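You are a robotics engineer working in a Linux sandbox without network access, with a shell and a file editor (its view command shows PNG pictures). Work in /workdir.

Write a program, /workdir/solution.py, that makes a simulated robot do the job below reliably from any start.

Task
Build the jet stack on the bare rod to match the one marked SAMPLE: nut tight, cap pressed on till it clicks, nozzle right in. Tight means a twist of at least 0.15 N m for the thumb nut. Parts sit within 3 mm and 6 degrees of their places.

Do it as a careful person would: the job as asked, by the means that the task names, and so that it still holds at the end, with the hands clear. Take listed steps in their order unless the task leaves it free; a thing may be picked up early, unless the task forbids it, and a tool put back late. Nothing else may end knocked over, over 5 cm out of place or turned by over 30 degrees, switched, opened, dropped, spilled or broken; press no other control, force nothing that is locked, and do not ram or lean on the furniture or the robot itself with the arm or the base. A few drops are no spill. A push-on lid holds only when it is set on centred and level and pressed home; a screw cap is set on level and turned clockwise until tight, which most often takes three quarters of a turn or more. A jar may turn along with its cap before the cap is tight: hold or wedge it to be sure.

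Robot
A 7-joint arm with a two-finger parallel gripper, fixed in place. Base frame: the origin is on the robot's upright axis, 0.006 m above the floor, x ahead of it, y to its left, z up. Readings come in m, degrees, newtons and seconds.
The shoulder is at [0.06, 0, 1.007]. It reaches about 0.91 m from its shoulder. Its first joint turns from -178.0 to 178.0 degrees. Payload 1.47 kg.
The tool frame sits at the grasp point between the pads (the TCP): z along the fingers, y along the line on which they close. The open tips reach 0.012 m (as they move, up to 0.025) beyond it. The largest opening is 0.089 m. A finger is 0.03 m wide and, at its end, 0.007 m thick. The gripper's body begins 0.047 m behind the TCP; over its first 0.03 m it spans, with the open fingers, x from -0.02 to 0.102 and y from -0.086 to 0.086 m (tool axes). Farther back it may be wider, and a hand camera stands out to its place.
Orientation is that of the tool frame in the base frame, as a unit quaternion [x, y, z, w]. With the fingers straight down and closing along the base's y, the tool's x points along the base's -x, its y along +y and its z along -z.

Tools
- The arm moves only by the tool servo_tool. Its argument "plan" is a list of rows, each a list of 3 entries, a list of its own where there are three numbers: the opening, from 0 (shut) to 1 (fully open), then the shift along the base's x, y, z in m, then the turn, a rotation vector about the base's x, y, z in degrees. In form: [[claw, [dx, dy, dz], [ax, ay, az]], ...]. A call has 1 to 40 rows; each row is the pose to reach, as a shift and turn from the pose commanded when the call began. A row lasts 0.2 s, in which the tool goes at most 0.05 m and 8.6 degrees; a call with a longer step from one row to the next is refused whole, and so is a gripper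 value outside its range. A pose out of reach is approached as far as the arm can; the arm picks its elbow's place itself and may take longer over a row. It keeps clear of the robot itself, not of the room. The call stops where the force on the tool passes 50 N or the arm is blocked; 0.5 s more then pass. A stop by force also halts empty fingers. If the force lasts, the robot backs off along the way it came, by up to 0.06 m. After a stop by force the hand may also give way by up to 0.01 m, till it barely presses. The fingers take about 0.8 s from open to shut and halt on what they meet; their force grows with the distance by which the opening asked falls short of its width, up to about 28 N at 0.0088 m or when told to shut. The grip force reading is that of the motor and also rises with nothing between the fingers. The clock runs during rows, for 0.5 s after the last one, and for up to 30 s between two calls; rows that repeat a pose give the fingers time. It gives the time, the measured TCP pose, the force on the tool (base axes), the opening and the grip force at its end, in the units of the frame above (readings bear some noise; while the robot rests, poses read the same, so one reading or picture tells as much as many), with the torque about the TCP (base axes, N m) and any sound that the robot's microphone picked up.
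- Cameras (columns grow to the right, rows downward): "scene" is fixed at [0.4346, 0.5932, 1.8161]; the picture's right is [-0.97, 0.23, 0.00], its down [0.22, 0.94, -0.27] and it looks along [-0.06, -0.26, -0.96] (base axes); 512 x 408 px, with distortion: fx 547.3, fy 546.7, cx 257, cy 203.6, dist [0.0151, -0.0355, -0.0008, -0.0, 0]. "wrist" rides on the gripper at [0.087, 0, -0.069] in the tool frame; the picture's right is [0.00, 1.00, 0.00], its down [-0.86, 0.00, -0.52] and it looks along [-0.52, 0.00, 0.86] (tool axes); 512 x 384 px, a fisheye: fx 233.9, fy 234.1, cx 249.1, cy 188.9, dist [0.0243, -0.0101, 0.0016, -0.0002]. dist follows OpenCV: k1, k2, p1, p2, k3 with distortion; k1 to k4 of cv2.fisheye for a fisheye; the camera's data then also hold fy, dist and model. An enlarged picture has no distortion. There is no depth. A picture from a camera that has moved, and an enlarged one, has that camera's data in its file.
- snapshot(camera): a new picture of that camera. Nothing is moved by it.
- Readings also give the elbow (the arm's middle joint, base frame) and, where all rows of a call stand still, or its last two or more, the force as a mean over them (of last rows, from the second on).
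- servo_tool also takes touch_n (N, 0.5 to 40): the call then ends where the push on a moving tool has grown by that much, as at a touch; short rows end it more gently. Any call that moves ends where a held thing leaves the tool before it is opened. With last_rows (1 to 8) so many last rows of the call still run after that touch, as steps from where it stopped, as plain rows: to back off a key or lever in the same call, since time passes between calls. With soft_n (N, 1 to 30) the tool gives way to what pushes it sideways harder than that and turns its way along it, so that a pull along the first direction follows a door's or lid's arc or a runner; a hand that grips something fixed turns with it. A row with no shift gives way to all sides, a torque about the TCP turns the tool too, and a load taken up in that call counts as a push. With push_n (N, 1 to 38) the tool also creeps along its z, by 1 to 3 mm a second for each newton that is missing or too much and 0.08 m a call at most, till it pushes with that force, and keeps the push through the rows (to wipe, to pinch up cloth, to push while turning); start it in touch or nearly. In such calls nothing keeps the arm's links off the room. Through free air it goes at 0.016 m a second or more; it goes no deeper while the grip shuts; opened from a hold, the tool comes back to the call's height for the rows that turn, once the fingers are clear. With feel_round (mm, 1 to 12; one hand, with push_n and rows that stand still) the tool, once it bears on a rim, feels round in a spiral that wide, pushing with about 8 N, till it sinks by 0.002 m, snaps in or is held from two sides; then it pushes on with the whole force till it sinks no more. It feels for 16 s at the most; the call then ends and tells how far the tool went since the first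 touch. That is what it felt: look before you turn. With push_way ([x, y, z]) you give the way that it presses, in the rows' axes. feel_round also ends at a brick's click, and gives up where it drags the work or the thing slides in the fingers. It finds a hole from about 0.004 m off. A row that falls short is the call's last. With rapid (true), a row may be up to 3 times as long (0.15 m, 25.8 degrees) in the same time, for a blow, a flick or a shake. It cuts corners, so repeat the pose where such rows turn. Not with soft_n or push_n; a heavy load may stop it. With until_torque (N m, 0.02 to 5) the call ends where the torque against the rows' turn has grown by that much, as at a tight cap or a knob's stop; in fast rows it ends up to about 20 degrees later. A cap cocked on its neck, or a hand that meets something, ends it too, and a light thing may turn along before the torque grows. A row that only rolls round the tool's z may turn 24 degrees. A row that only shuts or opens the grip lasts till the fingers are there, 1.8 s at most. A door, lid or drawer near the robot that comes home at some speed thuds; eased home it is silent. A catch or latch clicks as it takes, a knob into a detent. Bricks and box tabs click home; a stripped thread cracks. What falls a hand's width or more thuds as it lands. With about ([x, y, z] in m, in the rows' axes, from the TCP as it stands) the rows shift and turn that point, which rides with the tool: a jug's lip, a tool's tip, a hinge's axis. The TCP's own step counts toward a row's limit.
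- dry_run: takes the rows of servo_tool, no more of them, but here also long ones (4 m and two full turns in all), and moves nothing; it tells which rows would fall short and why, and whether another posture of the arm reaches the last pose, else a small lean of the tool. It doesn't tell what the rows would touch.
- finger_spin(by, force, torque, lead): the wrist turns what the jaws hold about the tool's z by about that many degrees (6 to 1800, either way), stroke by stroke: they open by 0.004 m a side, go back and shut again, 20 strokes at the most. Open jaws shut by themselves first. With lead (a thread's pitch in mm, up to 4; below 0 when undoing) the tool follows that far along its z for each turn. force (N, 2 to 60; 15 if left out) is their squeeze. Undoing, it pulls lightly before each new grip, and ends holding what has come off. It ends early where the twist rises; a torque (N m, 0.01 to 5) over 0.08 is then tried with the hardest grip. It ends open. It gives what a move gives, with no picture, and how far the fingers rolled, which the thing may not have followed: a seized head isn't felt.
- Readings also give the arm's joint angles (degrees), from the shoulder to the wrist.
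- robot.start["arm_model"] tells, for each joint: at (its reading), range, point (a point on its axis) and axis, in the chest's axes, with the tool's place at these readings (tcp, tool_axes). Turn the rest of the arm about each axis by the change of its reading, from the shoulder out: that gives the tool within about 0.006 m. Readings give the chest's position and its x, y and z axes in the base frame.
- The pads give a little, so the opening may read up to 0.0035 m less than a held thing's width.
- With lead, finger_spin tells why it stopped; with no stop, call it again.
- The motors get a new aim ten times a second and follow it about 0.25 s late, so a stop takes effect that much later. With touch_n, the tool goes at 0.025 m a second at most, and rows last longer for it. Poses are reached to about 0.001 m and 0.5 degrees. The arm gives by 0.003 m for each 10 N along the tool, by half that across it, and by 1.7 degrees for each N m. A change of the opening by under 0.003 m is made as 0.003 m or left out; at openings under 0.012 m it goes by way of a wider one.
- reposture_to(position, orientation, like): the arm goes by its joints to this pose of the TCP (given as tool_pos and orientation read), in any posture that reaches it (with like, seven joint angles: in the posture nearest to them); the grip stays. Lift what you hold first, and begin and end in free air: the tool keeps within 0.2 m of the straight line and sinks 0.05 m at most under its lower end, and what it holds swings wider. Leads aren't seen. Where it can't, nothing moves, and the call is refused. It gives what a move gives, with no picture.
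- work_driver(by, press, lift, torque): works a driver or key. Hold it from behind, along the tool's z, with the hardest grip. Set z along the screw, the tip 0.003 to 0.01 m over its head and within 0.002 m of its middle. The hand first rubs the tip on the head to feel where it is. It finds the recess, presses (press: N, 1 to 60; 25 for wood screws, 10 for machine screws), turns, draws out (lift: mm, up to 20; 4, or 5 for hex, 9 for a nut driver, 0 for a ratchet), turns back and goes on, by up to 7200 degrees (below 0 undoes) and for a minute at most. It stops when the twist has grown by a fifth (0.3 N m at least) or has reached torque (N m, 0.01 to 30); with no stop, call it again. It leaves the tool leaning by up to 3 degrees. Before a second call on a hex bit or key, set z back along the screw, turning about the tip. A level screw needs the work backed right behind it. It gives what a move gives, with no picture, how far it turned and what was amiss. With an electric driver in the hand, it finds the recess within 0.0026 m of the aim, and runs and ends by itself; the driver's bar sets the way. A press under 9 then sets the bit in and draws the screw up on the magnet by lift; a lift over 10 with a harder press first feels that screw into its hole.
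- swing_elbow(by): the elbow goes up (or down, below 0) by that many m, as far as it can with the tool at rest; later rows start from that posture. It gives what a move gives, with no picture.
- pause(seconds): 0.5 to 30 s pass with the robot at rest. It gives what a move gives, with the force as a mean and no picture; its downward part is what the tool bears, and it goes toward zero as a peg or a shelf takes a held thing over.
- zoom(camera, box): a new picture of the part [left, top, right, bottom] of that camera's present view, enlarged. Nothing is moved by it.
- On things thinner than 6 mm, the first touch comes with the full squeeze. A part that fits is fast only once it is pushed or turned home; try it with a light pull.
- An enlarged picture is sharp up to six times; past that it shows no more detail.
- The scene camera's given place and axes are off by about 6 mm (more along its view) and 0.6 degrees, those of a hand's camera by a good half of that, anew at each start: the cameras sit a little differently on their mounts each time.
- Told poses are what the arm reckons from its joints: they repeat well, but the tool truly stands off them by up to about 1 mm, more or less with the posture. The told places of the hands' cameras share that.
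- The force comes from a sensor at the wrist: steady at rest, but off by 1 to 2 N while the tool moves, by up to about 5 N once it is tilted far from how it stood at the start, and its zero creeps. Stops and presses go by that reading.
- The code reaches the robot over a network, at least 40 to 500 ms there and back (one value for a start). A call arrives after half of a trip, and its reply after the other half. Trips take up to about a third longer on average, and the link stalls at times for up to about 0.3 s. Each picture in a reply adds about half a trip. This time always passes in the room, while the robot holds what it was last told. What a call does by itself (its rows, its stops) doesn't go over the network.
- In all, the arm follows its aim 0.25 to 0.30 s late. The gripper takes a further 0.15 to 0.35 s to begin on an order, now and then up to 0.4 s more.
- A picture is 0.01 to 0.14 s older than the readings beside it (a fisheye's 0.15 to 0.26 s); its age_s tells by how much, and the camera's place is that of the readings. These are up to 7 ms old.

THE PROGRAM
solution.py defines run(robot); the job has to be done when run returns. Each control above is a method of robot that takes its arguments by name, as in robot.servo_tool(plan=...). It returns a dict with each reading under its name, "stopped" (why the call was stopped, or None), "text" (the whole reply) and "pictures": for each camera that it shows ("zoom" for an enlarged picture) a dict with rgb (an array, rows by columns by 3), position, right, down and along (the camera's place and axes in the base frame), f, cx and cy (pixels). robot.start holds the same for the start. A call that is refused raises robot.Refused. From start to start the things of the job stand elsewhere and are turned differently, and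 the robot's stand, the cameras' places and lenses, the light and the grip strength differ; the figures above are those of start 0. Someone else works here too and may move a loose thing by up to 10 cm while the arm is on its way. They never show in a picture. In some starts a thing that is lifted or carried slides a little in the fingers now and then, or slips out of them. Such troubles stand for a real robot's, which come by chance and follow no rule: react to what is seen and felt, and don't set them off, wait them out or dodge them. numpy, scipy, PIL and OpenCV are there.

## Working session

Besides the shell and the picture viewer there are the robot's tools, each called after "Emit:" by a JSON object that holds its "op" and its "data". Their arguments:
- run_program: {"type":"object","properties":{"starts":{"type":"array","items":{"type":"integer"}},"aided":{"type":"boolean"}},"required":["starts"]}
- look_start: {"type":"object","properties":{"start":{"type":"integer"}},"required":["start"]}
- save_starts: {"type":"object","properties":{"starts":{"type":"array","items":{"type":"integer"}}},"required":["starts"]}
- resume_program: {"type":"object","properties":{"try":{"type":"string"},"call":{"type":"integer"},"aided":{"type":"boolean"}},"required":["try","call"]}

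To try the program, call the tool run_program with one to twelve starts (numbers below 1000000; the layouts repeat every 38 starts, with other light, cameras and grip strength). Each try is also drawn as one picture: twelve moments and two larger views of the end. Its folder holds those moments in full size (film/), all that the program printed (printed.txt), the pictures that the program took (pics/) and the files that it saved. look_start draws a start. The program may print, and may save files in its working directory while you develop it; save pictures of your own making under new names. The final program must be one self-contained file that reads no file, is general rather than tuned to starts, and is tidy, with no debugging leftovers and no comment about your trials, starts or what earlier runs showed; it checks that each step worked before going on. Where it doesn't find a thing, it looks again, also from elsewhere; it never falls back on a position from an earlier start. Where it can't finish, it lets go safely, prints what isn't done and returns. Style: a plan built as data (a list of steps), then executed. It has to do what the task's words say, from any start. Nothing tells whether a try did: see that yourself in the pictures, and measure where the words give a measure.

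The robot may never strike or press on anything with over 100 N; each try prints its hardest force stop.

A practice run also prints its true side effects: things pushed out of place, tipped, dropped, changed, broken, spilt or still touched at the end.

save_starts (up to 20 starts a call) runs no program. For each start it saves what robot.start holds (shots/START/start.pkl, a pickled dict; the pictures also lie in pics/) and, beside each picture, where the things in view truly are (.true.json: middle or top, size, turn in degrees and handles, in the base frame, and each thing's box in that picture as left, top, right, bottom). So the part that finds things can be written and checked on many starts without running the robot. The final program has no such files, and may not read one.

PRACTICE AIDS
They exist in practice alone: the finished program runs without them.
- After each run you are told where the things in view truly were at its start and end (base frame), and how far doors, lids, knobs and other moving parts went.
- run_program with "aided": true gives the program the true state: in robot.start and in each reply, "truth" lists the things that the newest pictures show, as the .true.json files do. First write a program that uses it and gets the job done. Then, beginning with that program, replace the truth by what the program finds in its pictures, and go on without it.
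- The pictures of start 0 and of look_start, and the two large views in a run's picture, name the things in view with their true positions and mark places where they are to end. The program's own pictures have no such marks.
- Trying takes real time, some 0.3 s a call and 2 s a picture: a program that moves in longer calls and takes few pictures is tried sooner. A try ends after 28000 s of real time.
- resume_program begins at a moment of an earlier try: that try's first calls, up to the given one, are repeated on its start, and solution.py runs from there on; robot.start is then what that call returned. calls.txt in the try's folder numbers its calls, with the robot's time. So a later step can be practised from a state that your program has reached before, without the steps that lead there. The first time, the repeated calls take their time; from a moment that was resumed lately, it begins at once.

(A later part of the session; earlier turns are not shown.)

```bash
cd /workdir && python dev/build.py final && awk 'length>120' solution.py; grep -nE "note\(|mark\(|pickle|truth|open\(" solution.py; python -m pyflakes solution.py 2>&1 | head; cat src/00_head.py; sed -n 1,40p src/20_parts.py; cat src/35_find.py
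```

```text
1822 lines
python3.13: No module named pyflakes
"""Builds the jet stack on the bare rod so that it matches the sample.

Lengths are in metres and angles in degrees, except for the drawings of the
parts and of the hand, which are in millimetres.
"""
import re
from collections.abc import Callable
from contextlib import contextmanager, suppress
from dataclasses import dataclass
from functools import lru_cache
from itertools import groupby, product

import cv2
import numpy as np
from scipy.optimize import least_squares
from scipy.sparse.csgraph import dijkstra
from scipy.spatial.transform import Rotation

MM = 1e-3
X, Y, Z = np.eye(3)


class Trouble(Exception):
    """A step did not work, and may be tried again."""


class Slipped(Trouble):
    """The held part has left the fingers."""


class Lost(Trouble):
    """A part is nowhere to be seen, so there is no use in trying again."""


# ---------------------------------------------------------------- geometry

def unit(v):
    v = np.asarray(v, float)
    return v / (np.linalg.norm(v, axis=-1, keepdims=True) + 1e-15)


def turn(axis, degrees):
    return Rotation.from_rotvec(unit(axis) * np.radians(degrees)).as_matrix()


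def rotvec(matrix):
    return Rotation.from_matrix(matrix).as_rotvec(degrees=True)


def angle(a, b):
    return np.degrees(np.arccos(np.clip(unit(a) @ unit(b), -1, 1)))


def swing(a, b):
    """The least turn that takes direction a to direction b."""
    return turn(np.cross(a, b), angle(a, b))


def heading(v):
    return np.degrees(np.arctan2(v[1], v[0]))


def flat(v):
    return np.asarray(v, float) * (1, 1, 0)


def apart(a, b):
    """Distance as seen from above."""
    return np.linalg.norm(flat(a - b), axis=-1)


class Pose:
    """A place p and axes R. pose @ other chains poses, pose(points) maps points."""

    def __init__(self, p=(0, 0, 0), R=np.eye(3)):
        self.p, self.R = np.array(p, float), np.array(R, float)

    def __call__(self, points):
        return np.asarray(points) @ self.R.T + self.p

    def __matmul__(self, other):
        return Pose(self(other.p), self.R @ other.R)

    def __add__(self, shift):
        return Pose(self.p + shift, self.R)

    @property
    def inv(self):
        return Pose(-self.p @ self.R, self.R.T)

    @property
    def axis(self):
        return self.R[:, 2]

    def nudged(self, twist):
        """Shifted by twist[:3] and turned in place by twist[3:] (radians)."""
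        return Pose(self.p + twist[:3], Rotation.from_rotvec(twist[3:]).as_matrix() @ self.R)

    def twist_to(self, other):
        return np.r_[other.p - self.p, np.radians(rotvec(other.R @ self.R.T))]


def upright(pose):
    return Pose(pose.p, swing(pose.axis, Z) @ pose.R)


# ---------------------------------------------------------------- the parts

def tube(outer, inner, height, bevel):
    return Shape(Body([(inner + bevel, 0), (outer, 0), (outer, height - 0.15),
                       (inner + bevel, height), (inner, height - bevel), (inner, bevel)]))


@dataclass(eq=False)
class Part:
    """A loose part. Its own frame has z along its axis, from the end that goes on first."""
    name: str
    kind: str
    metal: str
    shape: Shape
    bands: list         # where the fingers can hold it: (from, to, radius) along its axis
    leans: tuple        # the angles between its axis and the upright at which it can rest
    seat: float         # how high above the bench it sits in the sample
    proud: float = 0    # how far short of its seat it stays until it is turned or pressed home

    def __post_init__(self):
        self.bands, self.seat, self.proud = np.array(self.bands) * MM, self.seat * MM, self.proud * MM
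        self.section = np.vstack([body.section for body in self.shape.bodies])
        self.radius, self.height = self.bands[0, 2], self.section[:, 1].max()
        self.size = np.hypot(self.radius, self.height / 2)


def chimney(size, radius, height, seat):
    return Part(f"{size} chimney", "tube", "steel", tube(radius, radius - 2.6, height, 0.6),
                [(0, height, radius)], (0, 90), seat)


def skirt(size, radius, shoulder, spigot, seat):
    top = [(spigot, 14), (spigot, 18.6), (spigot - 1.35, 20), (3.3, 20)] if spigot else [(3.3, 14)]
    hollow = [(3.3, 10.1), (4.4, 9), (radius - 5.1, 9), (radius - 2.3, 0)]
    section = hollow + [(radius, 0), (radius, 9), (shoulder, 14)] + top
    return Part(f"{size} skirt", "skirt", "steel", Shape(Body(section)),
                [(0, 9, radius)] + [(14, 18.6, spigot)] * bool(spigot), (0, 180), seat)


# ---------------------------------------------------------------- finding things in a picture

def ground(frame, xs, ys, cell, height=0.0):
    """A level grid of points in frame, rows along its y."""
    x, y = np.meshgrid(np.arange(*xs, cell), np.arange(*ys, cell))
    return frame(np.dstack([x, y, np.full_like(x, height)]))


def tints(colours):
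    """Warmth (red over blue), redness (red over green) and brightness, all as logarithms."""
    red, green, blue = np.moveaxis(np.log(colours + 6), -1, 0)
    return red - blue, red - green, np.log(colours.mean(-1) + 6)


def mat_tints(colours):
    """The usual tints of the blue mat among colours."""
    warmth, redness, light = tints(colours)
    blue = (warmth < -0.35) & (light > 3.2)
    if blue.sum() < 50:
        raise Trouble("the bench is not in view")
    return [np.median(tint[blue]) for tint in (warmth, redness, light)]


def ring_mean(image, inner, outer):
    r = np.hypot(*np.mgrid[-outer:outer + 1, -outer:outer + 1])
    ring = (r >= inner) & (r <= outer)
    return cv2.filter2D(image.astype(np.float32), -1, ring / ring.sum())


def spot_stands(view, level):
    """Rough places of the bare stand (steel on a deep blue plate) and of the sample (on a red plate)."""
    points = ground(Pose(Z * level), (-0.4, 1.0), (-1.0, 1.0), 4 * MM)
    colours, seen = view.colours(points), view.shows(points)
    warmth, redness, _ = tints(colours)
    mat_warmth, mat_redness, _ = mat_tints(colours[seen])
    blue = seen & (warmth < mat_warmth / 2)
    deep = blue & (redness - warmth > mat_redness - mat_warmth + 0.12)
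    red = ring_mean(seen & (redness > 0.9), 8, 13) * np.minimum(ring_mean(blue, 20, 30), 0.3) / 0.3
    bare = ring_mean(deep, 9, 12) * ring_mean(seen & ~blue, 0, 6) * ring_mean(blue, 18, 24)
    bare *= cv2.dilate(red, np.ones((151, 151))) > 0.2
    if bare.max() < 0.2:
        raise Trouble("the stands are not in view")
    stand = points[np.unravel_index(bare.argmax(), bare.shape)]
    red *= apart(points, stand) < 0.42
    return stand, points[np.unravel_index(red.argmax(), red.shape)]


def loosely(shift, spin=0.0, lean=0.0, rise=None):
    """Likely nudges of a pose: sideways, up, leaning and about the upright."""
    sizes = np.r_[shift, shift, shift if rise is None else rise, np.radians([lean, lean, spin])]
    return np.diag(sizes)[sizes > 0]


def fit_stand(view, shape, guess, reach, yaws, rises):
    """Finds a stand within reach of guess, turned by one of yaws and higher by one of rises."""
    sight = (guess.p - view.pose.p) / (guess.p - view.pose.p)[2]
    turned = [Pose(guess.p, turn(Z, yaw) @ guess.R) for yaw in yaws]
    pose = first(search(view, shape, turned, reach, 2 * MM))[1]
    pose = first(search(view, shape, [pose + sight * rise for rise in rises], 5 * MM, 0.8 * MM))[1]
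    match, pose = refine(view, shape, pose, loosely(5 * MM, 3, 0.4))
    note("fit_stand", match, pose.p * 1e3, rotvec(pose.R))
    if match < 0.4:
        raise Trouble("the stand does not look as it should")
    return pose


def first(found):
    if not found:
        raise Trouble("the camera does not see enough")
    return found[0]


def bench_edges(views, stand):
    """Where the mat ends in front of the stand and behind it, at the wall (along the stand's y)."""
    cell, half = 2 * MM, 0.34
    points = ground(stand, (-0.3, 0.3), (-half, half), cell)
    blue = seen = 0
    for view in views:
        colours, shown = view.colours(points), view.shows(points)
        blue = blue + (shown & (tints(colours)[0] < mat_tints(colours[shown])[0] / 2)).sum(1)
        seen = seen + shown.sum(1)
    ys = np.arange(-half, half, cell)[(blue < 0.25 * seen) & (seen > 60)]
    if not (ys < -0.08).any() or not (ys > 0.08).any():
        raise Trouble("the bench's edges are not in view")
    return ys[ys < -0.08].max(), ys[ys > 0.08].min() - cell


def blobs(view, room, spot, reach):
    """Rough places of what stands out from the mat within reach of spot, the nearest first."""
    cell, x = 2 * MM, room.stand.inv(spot)[0]
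    points = ground(room.stand, np.clip((x - reach - 0.05, x + reach + 0.05), -WORKPLACE, WORKPLACE),
                    (room.front + 9 * MM, room.mat_end - 5 * MM), cell)
    colours, posts = view.colours(points), room.posts()
    warmth, redness, _ = tints(colours)
    over_plates = posts[posts[:, 2] > room.level + PLATE_CORNER[2] + MM]
    red_plate = (ring_mean(redness > 1, 0, 3) > 0.01) & (apart(points, room.sample.p) < 0.09)
    seen = view.shows(points) & ~behind_posts(over_plates, view.pose.p, points, 5 * MM) & ~red_plate
    odd = seen & (warmth > 0.55 * mat_tints(colours[seen])[0])
    on_mat = ring_mean(seen & ~odd, 19, 23) >= 0.6 * ring_mean(seen, 19, 23)
    _, _, boxes, centres = cv2.connectedComponentsWithStats(cv2.dilate(odd.astype(np.uint8), np.ones((3, 3))))
    places = [view.lift(view.project(points[row, column]), points[row, column] + Z * 0.015) - Z * 0.015
              for box, (column, row) in zip(boxes[1:], centres[1:].astype(int)) if box[4] > 24 and on_mat[row, column]]
    return sorted((place for place in places if apart(place, spot) < reach), key=lambda place: apart(place, spot))


def fit_part(view, part, poses, reach, freedom, normal=Z):
    """The best fit of a part near any of poses: how well its edges and its metal match, and its pose."""
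    fits = [(0.0, poses[0])]
    for _, pose in search(view, part.shape, poses, reach, 1.2 * MM, normal)[:4]:
        try:
            pose = first(search(view, part.shape, [pose], min(reach, 12 * MM), 0.5 * MM, normal))[1]
            fits.append(refine(view, part.shape, pose, freedom))
        except Trouble:
            continue
    match, pose = max(fits, key=lambda fit: fit[0])
    return match * (match > 0 and has_colour(view, part, pose)), pose


def has_colour(view, part, pose):
    """Whether a part at pose is of the right metal: steel is grey, copper and brass are warm."""
    line = Outline(view, part.shape, pose)
    step = line.normals * 0.8 * MM / view.pixel_size(pose.p)
    warmth = np.maximum(*(tints(sample(view.rgb, line.pixels + side))[0] for side in (step, -step)))
    return (np.median(warmth) > 0.35) == (part.metal != "steel")


def fit_resting(view, part, poses, reach):
    """Fits a part that stands, lies, or is propped up by something."""
    lean = angle(poses[0].axis, Z)
    propped = not np.isclose(lean, part.leans, atol=0.01).any()
    return fit_part(view, part, poses, reach, loosely(2 * MM, 6 * (1 < lean < 179), 4 * propped, 0.5 * MM))


def rolled(part, poses):
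    """Adds the ways in which the nozzle's flats can be turned."""
    return [pose @ Pose(R=turn(Z, roll)) for pose in poses for roll in range(0, 60 if part is NOZZLE else 1, 10)]


def fit_held(view, part, pose):
    """Fits a part that may have slid or swung between the pads."""
    x, y, z = view.tool.R.T
    freedom = np.array([[*x * 2 * MM, 0, 0, 0], [*y * 0.5 * MM, 0, 0, 0], [*z * 2 * MM, 0, 0, 0],
                        [0, 0, 0, *x * 0.01], [0, 0, 0, *y * 0.06], [0, 0, 0, *z * 0.01], [0, 0, 0, *pose.axis * 0.06]])
    fit = fit_part(view, part, rolled(part, [pose]), 0.01, freedom, view.pose.axis)
    if fit[0] > 0.6:
        return fit
    centre = Pose(middle(part, pose))
    poses = [Pose(centre.p + view.pose.axis * farther * MM, turn(y, swung)) @ centre.inv @ pose
             for farther in range(-12, 13, 4) for swung in range(-40, 41, 8)]
    return max(fit, fit_part(view, part, poses, 0.015, freedom, view.pose.axis), key=lambda fit: fit[0])


def fit_seated(view, part, seat, outs):
    """Fits a part that stands out of its seat by about one of outs. The farther out, the more the nozzle droops."""
    droops = np.interp(outs, (0, 6 * MM, 12 * MM), (3, 6, 15)) * (part is NOZZLE)
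    poses = [seat @ Pose(Z * out, turn(Y, droop)) for out, droop in zip(outs, droops)]
    return fit_part(view, part, rolled(part, poses), 6 * MM, loosely(1.5 * MM, 2 * (part is NOZZLE), 2),
                    np.cross(seat.axis, np.cross(seat.axis, view.pose.axis)))


def is_seated(pose, seat, within):
    off = seat.inv(pose.p)
    return np.hypot(*off[:2]) < 2.2 * MM and -2.5 * MM < off[2] < within and angle(pose.axis, seat.axis) < 5.5


def identify(view, spot, choices):
    """Which of choices (part, lean) is on the bench near spot, as (match, pose, part)."""
    fits = [(0.0, None, None)]
    for part, lean in choices:
        poses = [resting(part, spot, turn(Z, yaw) @ turn(Y, lean)) for yaw in range(0, 360 if lean % 180 else 1, 8)]
        match, pose = fit_resting(view, part, poses, part.radius + 0.012)
        fits.append((match * min(Outline(view, part.shape, pose).share / 0.7, 1), pose, part))
        note(*(("      ?", part.name, lean, fits[-1][0]) if fits[-1][0] > 0.35 else ()))
    return max(fits, key=lambda fit: fit[0])
```

```bash
cd /workdir && cp solution.py old/final_b.py && cp -r src old/src_042 && md5sum solution.py
```

```text
0e7e38796206278f76d7684daaec1ce1  solution.py
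```

Emit:
{"op": "run_program", "data": {"starts": [74,75,76,77,78,79,80,81,82,83,84,85]}}

```text
start 74: the program ran to its end; ended at 1343 s after 518 calls; force stops 0; side effects: none; picture: runs/042_start74/film.png
truly, at the start (base frame, m): splash ring middle [0.433, 0.434, 0.752], turned 170.0 degrees; widest chimney middle [0.43, 0.263, 0.763], turned -156.0 degrees; widest skirt middle [0.666, -0.125, 0.757], turned 18.0 degrees; wide chimney middle [0.69, -0.001, 0.761], turned 30.0 degrees; wide skirt middle [0.364, 0.366, 0.757], turned 131.0 degrees; narrow chimney middle [0.334, 0.484, 0.76], turned -5.0 degrees; narrow skirt middle [0.511, 0.093, 0.757], turned -170.0 degrees; narrowest chimney middle [0.646, -0.041, 0.759], turned 151.0 degrees; narrowest skirt middle [0.565, 0.19, 0.754], turned -55.0 degrees; ejector nozzle middle [0.613, 0.126, 0.755], turned -18.0 degrees; thumb nut middle [0.64, 0.029, 0.754], turned -74.0 degrees; cold cap middle [0.89, -0.014, 0.754], turned -28.0 degrees
truly, at the end (base frame, m): splash ring middle [0.566, 0.289, 0.782], turned 165.0 degrees; widest chimney middle [0.565, 0.288, 0.793], turned 178.0 degrees; widest skirt middle [0.565, 0.289, 0.81], turned 70.0 degrees; wide chimney middle [0.565, 0.289, 0.828], turned 54.0 degrees; wide skirt middle [0.565, 0.289, 0.843], turned 152.0 degrees; narrow chimney middle [0.566, 0.289, 0.86], turned -16.0 degrees; narrow skirt middle [0.565, 0.289, 0.874], turned -152.0 degrees; narrowest chimney middle [0.565, 0.289, 0.89], turned -170.0 degrees; narrowest skirt middle [0.565, 0.289, 0.9], turned -42.0 degrees; ejector nozzle middle [0.597, 0.242, 0.764], turned 155.0 degrees; cold cap middle [0.565, 0.288, 0.93], turned 42.0 degrees
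Could not put the widest skirt in its place: it slipped out of the fingers
Could not put the wide skirt in its place: it slipped out of the fingers
Could not put the wide skirt in its place: it slipped out of the fingers
Could not put the thumb nut in its place: it slipped out of the fingers
The stack is built: nut tight, cap clicked on, nozzle right in.

start 75: the program ran to its end; ended at 796 s after 341 calls; force stops 0; side effects: none; picture: runs/042_start75/film.png
truly, at the start (base frame, m): splash ring middle [0.241, 0.548, 0.737], turned 158.0 degrees; widest chimney middle [0.471, 0.548, 0.748], turned 54.0 degrees; widest skirt middle [0.577, 0.197, 0.742], turned 150.0 degrees; wide chimney middle [0.691, 0.403, 0.746], turned 30.0 degrees; wide skirt middle [0.19, 0.437, 0.742], turned -42.0 degrees; narrow chimney middle [0.56, 0.396, 0.745], turned 20.0 degrees; narrow skirt middle [0.758, 0.211, 0.742], turned 37.0 degrees; narrowest chimney middle [0.414, 0.347, 0.744], turned 128.0 degrees; narrowest skirt middle [0.324, 0.483, 0.739], turned 113.0 degrees; ejector nozzle middle [0.627, 0.298, 0.74], turned -47.0 degrees; thumb nut middle [0.67, 0.095, 0.739], turned -83.0 degrees; cold cap middle [0.553, 0.283, 0.739], turned -126.0 degrees
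truly, at the end (base frame, m): splash ring middle [0.458, 0.437, 0.767], turned 120.0 degrees; widest chimney middle [0.458, 0.436, 0.778], turned 61.0 degrees; widest skirt middle [0.458, 0.436, 0.795], turned 168.0 degrees; wide chimney middle [0.459, 0.436, 0.813], turned 77.0 degrees; wide skirt middle [0.459, 0.436, 0.828], turned -84.0 degrees; narrow chimney middle [0.458, 0.436, 0.845], turned 37.0 degrees; narrow skirt middle [0.458, 0.436, 0.859], turned 93.0 degrees; narrowest chimney middle [0.458, 0.437, 0.875], turned 135.0 degrees; narrowest skirt middle [0.458, 0.436, 0.885], turned 105.0 degrees; ejector nozzle middle [0.5, 0.398, 0.749], turned 162.0 degrees; cold cap middle [0.458, 0.436, 0.915], turned -107.0 degrees
The stack is built: nut tight, cap clicked on, nozzle right in.

start 76: the program ran to its end; ended at 927 s after 393 calls; force stops 0; side effects: none; picture: runs/042_start76/film.png
truly, at the start (base frame, m): splash ring middle [0.337, 0.352, 0.737], turned 84.0 degrees; widest chimney middle [0.157, 0.491, 0.748], turned -150.0 degrees; widest skirt middle [0.447, 0.535, 0.742], turned -155.0 degrees; wide chimney middle [0.303, 0.589, 0.746], turned -175.0 degrees; wide skirt middle [0.066, 0.42, 0.742], turned -11.0 degrees; narrow chimney middle [0.139, 0.35, 0.745], turned -159.0 degrees; narrow skirt middle [0.618, 0.366, 0.742], turned -126.0 degrees; narrowest chimney middle [0.192, 0.41, 0.744], turned 67.0 degrees; narrowest skirt middle [0.067, 0.345, 0.739], turned 87.0 degrees; ejector nozzle middle [0.533, 0.467, 0.74], turned 0.0 degrees; thumb nut middle [0.469, 0.384, 0.739], turned 54.0 degrees; cold cap middle [0.724, 0.417, 0.739], turned -17.0 degrees
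truly, at the end (base frame, m): splash ring middle [0.337, 0.464, 0.767], turned 93.0 degrees; widest chimney middle [0.337, 0.464, 0.778], turned -174.0 degrees; widest skirt middle [0.337, 0.464, 0.795], turned -133.0 degrees; wide chimney middle [0.337, 0.464, 0.813], turned -178.0 degrees; wide skirt middle [0.337, 0.464, 0.828], turned -80.0 degrees; narrow chimney middle [0.337, 0.464, 0.845], turned 152.0 degrees; narrow skirt middle [0.337, 0.464, 0.859], turned -104.0 degrees; narrowest chimney middle [0.337, 0.464, 0.875], turned 53.0 degrees; narrowest skirt middle [0.337, 0.464, 0.885], turned 18.0 degrees; ejector nozzle middle [0.393, 0.46, 0.749], turned -148.0 degrees; cold cap middle [0.337, 0.464, 0.915], turned 68.0 degrees
Could not put the splash ring in its place: it slipped out of the fingers
Could not put the cold cap in its place: the cold cap is not in the fingers
The stack is built: nut tight, cap clicked on, nozzle right in.

start 77: the program ran to its end; ended at 1437 s after 515 calls; force stops 0; side effects: none; picture: runs/042_start77/film.png
truly, at the start (base frame, m): splash ring middle [0.301, 0.04, 0.755], turned 103.0 degrees; widest chimney middle [0.31, -0.345, 0.766], turned 77.0 degrees; widest skirt middle [0.358, -0.463, 0.76], turned 71.0 degrees; wide chimney middle [0.328, -0.1, 0.764], turned -6.0 degrees; wide skirt middle [0.433, 0.104, 0.76], turned 59.0 degrees; narrow chimney middle [0.469, -0.026, 0.763], turned -144.0 degrees; narrow skirt middle [0.556, -0.372, 0.76], turned -111.0 degrees; narrowest chimney middle [0.497, -0.094, 0.762], turned -138.0 degrees; narrowest skirt middle [0.589, -0.243, 0.757], turned 129.0 degrees; ejector nozzle middle [0.482, -0.35, 0.758], turned -120.0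 degrees; thumb nut middle [0.281, -0.605, 0.756], turned 93.0 degrees; cold cap middle [0.503, -0.502, 0.757], turned 12.0 degrees
truly, at the end (base frame, m): splash ring middle [0.442, -0.246, 0.785], turned 28.0 degrees; widest chimney middle [0.442, -0.246, 0.796], turned 19.0 degrees; widest skirt middle [0.442, -0.246, 0.813], turned 116.0 degrees; wide chimney middle [0.442, -0.246, 0.831], turned 0.0 degrees; wide skirt middle [0.442, -0.247, 0.846], turned -4.0 degrees; narrow chimney middle [0.442, -0.247, 0.863], turned 179.0 degrees; narrow skirt middle [0.442, -0.247, 0.876], turned -94.0 degrees; narrowest chimney middle [0.442, -0.247, 0.892], turned -151.0 degrees; narrowest skirt middle [0.442, -0.247, 0.902], turned 166.0 degrees; ejector nozzle middle [0.43, -0.301, 0.767], turned 53.0 degrees; cold cap middle [0.442, -0.246, 0.933], turned 58.0 degrees
Could not put the splash ring in its place: the splash ring is not in the fingers
Could not put the widest skirt in its place: it slipped out of the fingers
Could not put the wide chimney in its place: it slipped out of the fingers
The stack is built: nut tight, cap clicked on, nozzle right in.

start 78: the program ran to its end; ended at 833 s after 370 calls; force stops 0; side effects: none; picture: runs/042_start78/film.png
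truly, at the start (base frame, m): splash ring middle [0.159, 0.389, 0.749], turned -64.0 degrees; widest chimney middle [0.152, 0.556, 0.76], turned -40.0 degrees; widest skirt middle [0.672, 0.289, 0.754], turned 78.0 degrees; wide chimney middle [0.636, 0.101, 0.758], turned 32.0 degrees; wide skirt middle [0.285, 0.539, 0.754], turned 98.0 degrees; narrow chimney middle [0.409, 0.25, 0.757], turned -79.0 degrees; narrow skirt middle [0.414, 0.348, 0.754], turned 85.0 degrees; narrowest chimney middle [0.325, 0.466, 0.756], turned 42.0 degrees; narrowest skirt middle [0.24, 0.463, 0.751], turned -138.0 degrees; ejector nozzle middle [0.55, 0.288, 0.752], turned -68.0 degrees; thumb nut middle [0.492, 0.348, 0.751], turned -60.0 degrees; cold cap middle [0.63, 0.179, 0.751], turned -26.0 degrees
truly, at the end (base frame, m): splash ring middle [0.419, 0.438, 0.779], turned -135.0 degrees; widest chimney middle [0.419, 0.437, 0.79], turned -97.0 degrees; widest skirt middle [0.419, 0.437, 0.807], turned 123.0 degrees; wide chimney middle [0.419, 0.438, 0.825], turned 76.0 degrees; wide skirt middle [0.419, 0.437, 0.84], turned 88.0 degrees; narrow chimney middle [0.419, 0.437, 0.857], turned -47.0 degrees; narrow skirt middle [0.419, 0.437, 0.871], turned 90.0 degrees; narrowest chimney middle [0.419, 0.438, 0.887], turned 20.0 degrees; narrowest skirt middle [0.419, 0.437, 0.897], turned -158.0 degrees; ejector nozzle middle [0.464, 0.404, 0.761], turned 139.0 degrees; cold cap middle [0.419, 0.437, 0.927], turned 2.0 degrees
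Could not put the widest chimney in its place: the widest chimney is not where it was
The stack is built: nut tight, cap clicked on, nozzle right in.

start 79: the program ran to its end; ended at 819 s after 365 calls; force stops 0; side effects: none; picture: runs/042_start79/film.png
truly, at the start (base frame, m): splash ring middle [0.185, 0.349, 0.755], turned 115.0 degrees; widest chimney middle [0.198, 0.524, 0.766], turned -3.0 degrees; widest skirt middle [0.523, 0.077, 0.76], turned 53.0 degrees; wide chimney middle [0.414, 0.082, 0.764], turned -43.0 degrees; wide skirt middle [0.517, 0.343, 0.76], turned -52.0 degrees; narrow chimney middle [0.29, 0.389, 0.763], turned -45.0 degrees; narrow skirt middle [0.261, 0.304, 0.76], turned 15.0 degrees; narrowest chimney middle [0.353, 0.23, 0.762], turned -166.0 degrees; narrowest skirt middle [0.266, 0.17, 0.757], turned 67.0 degrees; ejector nozzle middle [0.5, 0.254, 0.758], turned -6.0 degrees; thumb nut middle [0.559, 0.151, 0.756], turned 161.0 degrees; cold cap middle [0.623, 0.232, 0.757], turned 131.0 degrees
truly, at the end (base frame, m): splash ring middle [0.392, 0.325, 0.785], turned -80.0 degrees; widest chimney middle [0.392, 0.324, 0.796], turned -58.0 degrees; widest skirt middle [0.392, 0.325, 0.813], turned 88.0 degrees; wide chimney middle [0.392, 0.325, 0.831], turned -33.0 degrees; wide skirt middle [0.392, 0.325, 0.846], turned -36.0 degrees; narrow chimney middle [0.392, 0.324, 0.863], turned -40.0 degrees; narrow skirt middle [0.392, 0.324, 0.877], turned 25.0 degrees; narrowest chimney middle [0.392, 0.325, 0.893], turned -155.0 degrees; narrowest skirt middle [0.392, 0.324, 0.903], turned 18.0 degrees; ejector nozzle middle [0.432, 0.285, 0.767], turned 94.0 degrees; cold cap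 middle [0.392, 0.324, 0.933], turned 156.0 degrees
Could not put the thumb nut in its place: the thumb nut is not where it was
The stack is built: nut tight, cap clicked on, nozzle right in.

start 80: the program ran to its end; ended at 1222 s after 445 calls; force stops 0; side effects: none; picture: runs/042_start80/film.png
truly, at the start (base frame, m): splash ring middle [0.273, 0.441, 0.752], turned -66.0 degrees; widest chimney middle [0.648, 0.329, 0.763], turned 145.0 degrees; widest skirt middle [0.679, 0.145, 0.757], turned 21.0 degrees; wide chimney middle [0.772, 0.006, 0.761], turned -166.0 degrees; wide skirt middle [0.58, 0.196, 0.757], turned -127.0 degrees; narrow chimney middle [0.37, 0.3, 0.76], turned 15.0 degrees; narrow skirt middle [0.836, -0.02, 0.757], turned 131.0 degrees; narrowest chimney middle [0.448, 0.242, 0.759], turned -42.0 degrees; narrowest skirt middle [0.69, 0.268, 0.754], turned 47.0 degrees; ejector nozzle middle [0.749, 0.202, 0.755], turned -44.0 degrees; thumb nut middle [0.596, 0.062, 0.754], turned -179.0 degrees; cold cap middle [0.733, 0.056, 0.754], turned 139.0 degrees
truly, at the end (base frame, m): splash ring middle [0.56, 0.291, 0.782], turned 106.0 degrees; widest chimney middle [0.56, 0.291, 0.793], turned 103.0 degrees; widest skirt middle [0.559, 0.291, 0.81], turned 50.0 degrees; wide chimney middle [0.56, 0.291, 0.828], turned -149.0 degrees; wide skirt middle [0.56, 0.29, 0.843], turned -133.0 degrees; narrow chimney middle [0.56, 0.29, 0.86], turned -7.0 degrees; narrow skirt middle [0.559, 0.29, 0.874], turned -176.0 degrees; narrowest chimney middle [0.56, 0.29, 0.89], turned -40.0 degrees; narrowest skirt middle [0.56, 0.29, 0.9], turned 60.0 degrees; ejector nozzle middle [0.598, 0.249, 0.765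], turned 112.0 degrees; cold cap middle [0.559, 0.29, 0.93], turned 176.0 degrees
Could not put the widest chimney in its place: the widest chimney is not where it was
Could not put the splash ring in its place: it slipped out of the fingers
The stack is built: nut tight, cap clicked on, nozzle right in.

start 81: the program ran to its end; ended at 1007 s after 432 calls; force stops 0; side effects: none; picture: runs/042_start81/film.png
truly, at the start (base frame, m): splash ring middle [0.227, 0.541, 0.737], turned 148.0 degrees; widest chimney middle [0.307, 0.331, 0.748], turned -49.0 degrees; widest skirt middle [0.615, 0.007, 0.742], turned 52.0 degrees; wide chimney middle [0.395, 0.161, 0.746], turned -32.0 degrees; wide skirt middle [0.38, 0.248, 0.742], turned 55.0 degrees; narrow chimney middle [0.602, 0.296, 0.745], turned 173.0 degrees; narrow skirt middle [0.468, 0.058, 0.742], turned 63.0 degrees; narrowest chimney middle [0.706, -0.139, 0.744], turned 119.0 degrees; narrowest skirt middle [0.397, 0.389, 0.739], turned -89.0 degrees; ejector nozzle middle [0.669, 0.115, 0.74], turned -83.0 degrees; thumb nut middle [0.49, -0.041, 0.739], turned 41.0 degrees; cold cap middle [0.532, -0.149, 0.739], turned 104.0 degrees
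truly, at the end (base frame, m): splash ring middle [0.479, 0.213, 0.767], turned 88.0 degrees; widest chimney middle [0.478, 0.212, 0.778], turned -68.0 degrees; widest skirt middle [0.478, 0.212, 0.795], turned 73.0 degrees; wide chimney middle [0.478, 0.212, 0.813], turned -48.0 degrees; wide skirt middle [0.478, 0.212, 0.828], turned 47.0 degrees; narrow chimney middle [0.478, 0.213, 0.845], turned 138.0 degrees; narrow skirt middle [0.478, 0.212, 0.859], turned 76.0 degrees; narrowest chimney middle [0.478, 0.213, 0.875], turned 159.0 degrees; narrowest skirt middle [0.478, 0.212, 0.885], turned -114.0 degrees; ejector nozzle middle [0.507, 0.163, 0.749], turned 171.0 degrees; cold cap middle [0.478, 0.212, 0.915], turned 149.0 degrees
The stack is built: nut tight, cap clicked on, nozzle right in.

start 82: the program ran to its end; ended at 950 s after 388 calls; force stops 0; side effects: none; picture: runs/042_start82/film.png
truly, at the start (base frame, m): splash ring middle [0.418, 0.459, 0.75], turned 27.0 degrees; widest chimney middle [0.241, 0.606, 0.761], turned -32.0 degrees; widest skirt middle [0.61, 0.246, 0.755], turned 179.0 degrees; wide chimney middle [0.508, 0.288, 0.759], turned -17.0 degrees; wide skirt middle [0.289, 0.512, 0.755], turned -178.0 degrees; narrow chimney middle [0.46, 0.373, 0.758], turned -125.0 degrees; narrow skirt middle [0.517, 0.42, 0.755], turned 175.0 degrees; narrowest chimney middle [0.679, 0.494, 0.757], turned 138.0 degrees; narrowest skirt middle [0.382, 0.373, 0.752], turned -159.0 degrees; ejector nozzle middle [0.715, 0.306, 0.753], turned -77.0 degrees; thumb nut middle [0.724, 0.184, 0.751], turned -152.0 degrees; cold cap middle [0.799, 0.017, 0.752], turned -118.0 degrees
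truly, at the end (base frame, m): splash ring middle [0.604, 0.348, 0.78], turned -15.0 degrees; widest chimney middle [0.603, 0.348, 0.791], turned -87.0 degrees; widest skirt middle [0.603, 0.348, 0.808], turned 177.0 degrees; wide chimney middle [0.603, 0.349, 0.825], turned -33.0 degrees; wide skirt middle [0.603, 0.348, 0.84], turned 133.0 degrees; narrow chimney middle [0.603, 0.348, 0.857], turned -155.0 degrees; narrow skirt middle [0.603, 0.348, 0.871], turned -120.0 degrees; narrowest chimney middle [0.603, 0.348, 0.887], turned 143.0 degrees; narrowest skirt middle [0.603, 0.348, 0.897], turned -166.0 degrees; ejector nozzle middle [0.643, 0.307, 0.762], turned 132.0 degrees; cold cap middle [0.603, 0.348, 0.928], turned -74.0 degrees
Could not put the widest chimney in its place: the widest chimney has shifted in the fingers
The stack is built: nut tight, cap clicked on, nozzle right in.

start 83: the program ran to its end; ended at 1650 s after 860 calls; force stops 0; side effects: none; picture: runs/042_start83/film.png
truly, at the start (base frame, m): splash ring middle [0.022, 0.531, 0.741], turned -135.0 degrees; widest chimney middle [-0.055, 0.579, 0.752], turned -138.0 degrees; widest skirt middle [0.485, 0.417, 0.746], turned -136.0 degrees; wide chimney middle [0.201, 0.252, 0.75], turned 59.0 degrees; wide skirt middle [0.077, 0.377, 0.746], turned -82.0 degrees; narrow chimney middle [0.156, 0.445, 0.749], turned 81.0 degrees; narrow skirt middle [0.383, 0.413, 0.746], turned 87.0 degrees; narrowest chimney middle [0.211, 0.512, 0.748], turned 15.0 degrees; narrowest skirt middle [0.119, 0.525, 0.743], turned 88.0 degrees; ejector nozzle middle [0.391, 0.298, 0.744], turned 7.0 degrees; thumb nut middle [0.527, 0.212, 0.743], turned -95.0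 degrees; cold cap middle [0.557, 0.263, 0.743], turned 49.0 degrees
truly, at the end (base frame, m): splash ring middle [0.264, 0.416, 0.771], turned 17.0 degrees; widest chimney middle [0.265, 0.416, 0.782], turned 164.0 degrees; widest skirt middle [0.265, 0.416, 0.799], turned -99.0 degrees; wide chimney middle [0.265, 0.416, 0.817], turned 21.0 degrees; wide skirt middle [0.265, 0.416, 0.832], turned -39.0 degrees; narrow chimney middle [0.265, 0.416, 0.849], turned 73.0 degrees; narrow skirt middle [0.265, 0.416, 0.863], turned 94.0 degrees; narrowest chimney middle [0.265, 0.416, 0.879], turned -8.0 degrees; narrowest skirt middle [0.265, 0.415, 0.889], turned 55.0 degrees; ejector nozzle middle [0.313, 0.385, 0.753], turned 162.0 degrees; cold cap middle [0.265, 0.416, 0.919], turned 81.0 degrees
Could not put the thumb nut in its place: it slipped out of the fingers
Could not put the thumb nut in its place: it slipped out of the fingers
Could not put the thumb nut in its place: no good hold was had on the thumb nut
Could not put the thumb nut in its place: no good hold was had on the thumb nut
Could not put the thumb nut in its place: no good hold was had on the thumb nut
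Could not put the thumb nut in its place: it slipped out of the fingers
Could not put the cold cap in its place: it slipped out of the fingers
The stack is built: nut tight, cap clicked on, nozzle right in.

start 84: the program ran to its end; ended at 789 s after 365 calls; force stops 0; side effects: none; picture: runs/042_start84/film.png
truly, at the start (base frame, m): splash ring middle [0.242, 0.419, 0.748], turned -168.0 degrees; widest chimney middle [0.312, 0.49, 0.759], turned 129.0 degrees; widest skirt middle [0.597, 0.052, 0.753], turned 177.0 degrees; wide chimney middle [0.727, 0.034, 0.757], turned -90.0 degrees; wide skirt middle [0.366, 0.168, 0.753], turned 5.0 degrees; narrow chimney middle [0.492, 0.139, 0.756], turned 176.0 degrees; narrow skirt middle [0.598, 0.224, 0.753], turned 11.0 degrees; narrowest chimney middle [0.494, 0.028, 0.755], turned -3.0 degrees; narrowest skirt middle [0.344, 0.385, 0.75], turned -105.0 degrees; ejector nozzle middle [0.646, 0.173, 0.751], turned -55.0 degrees; thumb nut middle [0.675, -0.025, 0.749], turned -122.0 degrees; cold cap middle [0.818, 0.05, 0.75], turned 95.0 degrees
truly, at the end (base frame, m): splash ring middle [0.485, 0.268, 0.778], turned 164.0 degrees; widest chimney middle [0.484, 0.268, 0.789], turned 90.0 degrees; widest skirt middle [0.484, 0.268, 0.806], turned -152.0 degrees; wide chimney middle [0.485, 0.268, 0.824], turned -68.0 degrees; wide skirt middle [0.484, 0.268, 0.839], turned 38.0 degrees; narrow chimney middle [0.485, 0.268, 0.856], turned 158.0 degrees; narrow skirt middle [0.484, 0.268, 0.87], turned 33.0 degrees; narrowest chimney middle [0.484, 0.268, 0.886], turned 33.0 degrees; narrowest skirt middle [0.484, 0.268, 0.896], turned -129.0 degrees; ejector nozzle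 middle [0.525, 0.229, 0.76], turned 164.0 degrees; cold cap middle [0.484, 0.268, 0.926], turned 107.0 degrees
The stack is built: nut tight, cap clicked on, nozzle right in.

start 85: the program ran to its end; ended at 957 s after 388 calls; force stops 0; side effects: none; picture: runs/042_start85/film.png
truly, at the start (base frame, m): splash ring middle [0.262, 0.326, 0.736], turned 114.0 degrees; widest chimney middle [0.282, 0.234, 0.747], turned -72.0 degrees; widest skirt middle [0.51, -0.131, 0.741], turned 56.0 degrees; wide chimney middle [0.518, -0.022, 0.745], turned -135.0 degrees; wide skirt middle [0.511, 0.213, 0.741], turned 95.0 degrees; narrow chimney middle [0.209, 0.541, 0.744], turned 116.0 degrees; narrow skirt middle [0.561, 0.317, 0.741], turned 50.0 degrees; narrowest chimney middle [0.621, 0.068, 0.743], turned -86.0 degrees; narrowest skirt middle [0.348, 0.526, 0.738], turned -37.0 degrees; ejector nozzle middle [0.631, 0.207, 0.739], turned -81.0 degrees; thumb nut middle [0.434, 0.103, 0.738], turned -82.0 degrees; cold cap middle [0.56, 0.087, 0.738], turned 9.0 degrees
truly, at the end (base frame, m): splash ring middle [0.417, 0.281, 0.766], turned 112.0 degrees; widest chimney middle [0.417, 0.281, 0.777], turned -24.0 degrees; widest skirt middle [0.418, 0.281, 0.794], turned 119.0 degrees; wide chimney middle [0.418, 0.281, 0.812], turned -92.0 degrees; wide skirt middle [0.418, 0.281, 0.827], turned 103.0 degrees; narrow chimney middle [0.418, 0.281, 0.844], turned 85.0 degrees; narrow skirt middle [0.418, 0.281, 0.858], turned 97.0 degrees; narrowest chimney middle [0.418, 0.281, 0.874], turned -44.0 degrees; narrowest skirt middle [0.417, 0.281, 0.884], turned -68.0 degrees; ejector nozzle middle [0.448, 0.233, 0.748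], turned 141.0 degrees; cold cap middle [0.418, 0.281, 0.914], turned 37.0 degrees
The stack is built: nut tight, cap clicked on, nozzle right in.
```

View /workdir/runs/042_start83/film.png

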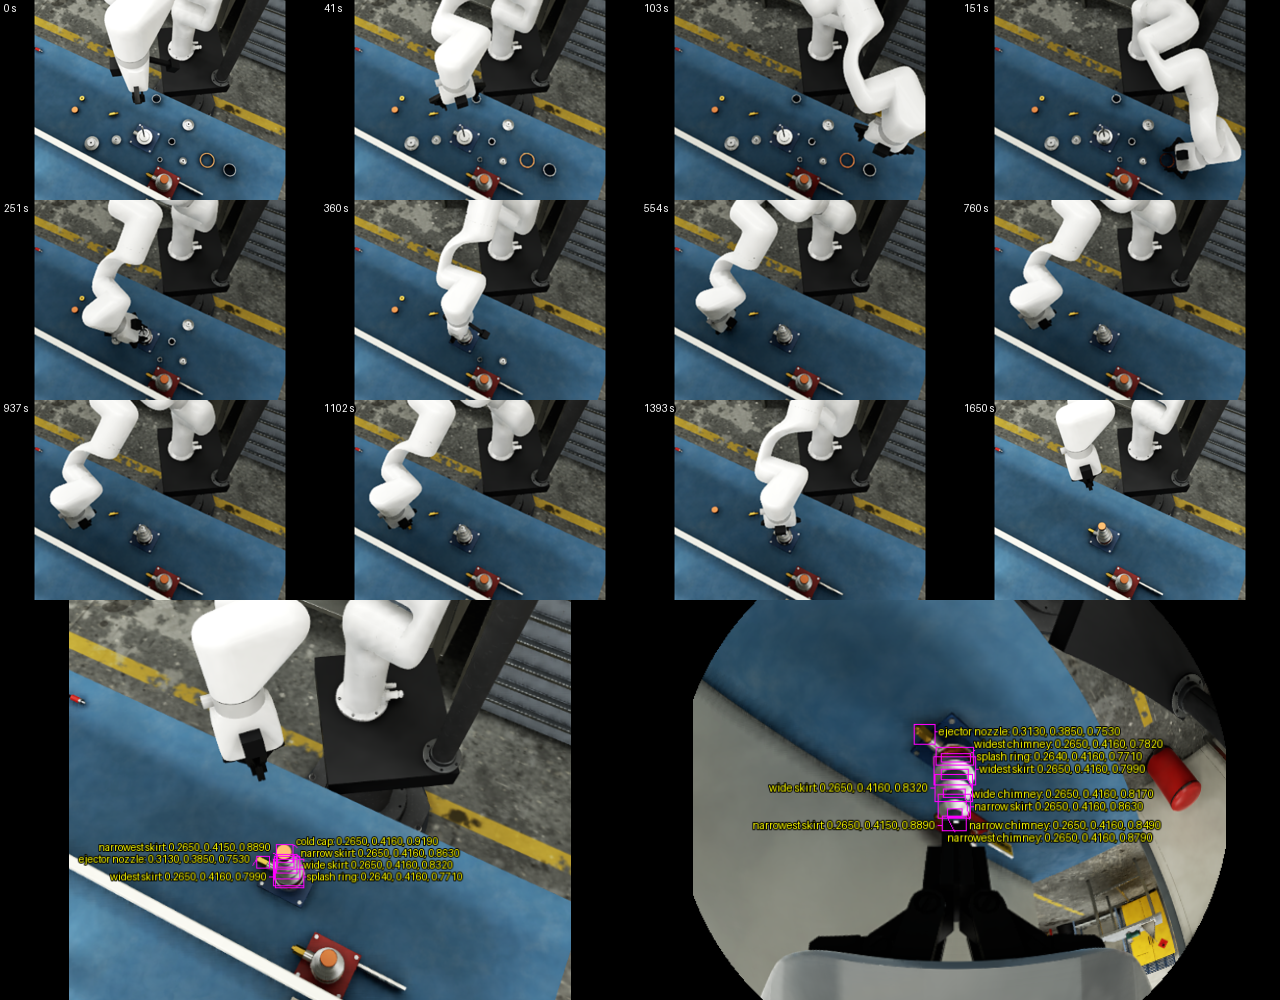

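```bash
cd /workdir && cat dev/pics.py; ls runs/042_start83/pics | wc -l; ls runs/042_start83/pics | tail -3; ls runs/042_start83; sed -n '262,345p' runs/042_start83/calls.txt | cut -c1-130
```

```text
"""pics.py RUN from to : sheet of the pictures taken in those calls of a run without log"""
import sys,glob,cv2,numpy as np,os
d='/workdir/runs/'+sys.argv[1]
C=[l.split() for l in open(d+'/calls.txt')]; P=[c for c in C if c[3] in('zoom','snapshot')]
F=sorted(f for f in glob.glob(d+'/pics/*.png') if not os.path.basename(f).startswith('000'))
print(len(P),len(F))
ims=[]
for c,f in zip(P,F):
    if int(sys.argv[2])<=int(c[0])<=int(sys.argv[3]):
        im=cv2.resize(cv2.imread(f),(320,320),interpolation=cv2.INTER_AREA)[::-1,::-1].copy(); cv2.putText(im,c[0]+' '+os.path.basename(f)[:3],(4,20),0,.6,(0,255,255),2); ims.append(im)
ims+=[ims[0]*0]*(-len(ims)%4); cv2.imwrite('/workdir/view/a.png',np.vstack([np.hstack(ims[i:i+4]) for i in range(0,len(ims),4)]))
404
917_zoom.png
920_zoom.json
920_zoom.png
calls.txt
film
film.png
pics
printed.txt
solution.py
262 471.5 s servo_tool
263 472.6 s pause
264 472.7 s zoom
265 474.8 s servo_tool
266 475.9 s pause
267 475.9 s snapshot
268 476.5 s zoom
269 479.2 s zoom
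270 483.0 s servo_tool
271 484.1 s pause
272 484.2 s snapshot
273 489.6 s servo_tool
274 494.4 s servo_tool
275 495.8 s servo_tool
276 496.9 s pause
277 497.0 s snapshot
278 497.5 s zoom
279 506.0 s servo_tool
280 508.6 s servo_tool
281 509.7 s pause
282 509.8 s zoom
283 510.9 s servo_tool
284 514.1 s servo_tool
285 516.0 s servo_tool
286 517.6 s servo_tool
287 518.7 s pause
288 518.8 s zoom
289 525.5 s servo_tool
290 526.3 s servo_tool
291 530.4 s servo_tool
292 531.7 s servo_tool
293 533.1 s servo_tool
294 538.8 s servo_tool
295 540.0 s servo_tool
296 541.1 s pause
297 541.2 s snapshot
298 541.7 s zoom
299 548.2 s servo_tool
300 549.2 s pause
301 549.3 s zoom
302 550.4 s servo_tool
303 553.5 s servo_tool
304 555.0 s servo_tool
305 556.5 s servo_tool
306 557.6 s pause
307 558.8 s servo_tool
308 559.6 s servo_tool
309 560.7 s pause
310 563.5 s servo_tool
311 564.8 s pause
312 564.9 s snapshot
313 565.4 s zoom
314 568.1 s zoom
315 570.7 s zoom
316 576.7 s servo_tool
317 577.7 s pause
318 577.8 s zoom
319 578.9 s servo_tool
320 582.1 s servo_tool
321 583.5 s servo_tool
322 585.1 s servo_tool
323 586.1 s pause
324 588.4 s servo_tool
325 589.2 s servo_tool
326 593.2 s servo_tool
327 594.4 s servo_tool
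328 596.0 s servo_tool
329 598.3 s servo_tool
330 599.3 s pause
331 599.4 s snapshot
332 599.9 s zoom
333 605.6 s servo_tool
334 606.7 s pause
335 606.7 s zoom
336 607.8 s servo_tool
337 611.0 s servo_tool
338 612.6 s servo_tool
339 614.0 s servo_tool
340 615.0 s pause
341 616.9 s servo_tool
342 617.6 s servo_tool
343 621.7 s servo_tool
344 622.9 s servo_tool
345 624.4 s servo_tool
```

```bash
cd /workdir && python dev/pics.py 042_start83 264 400
```

```text
200 200
```

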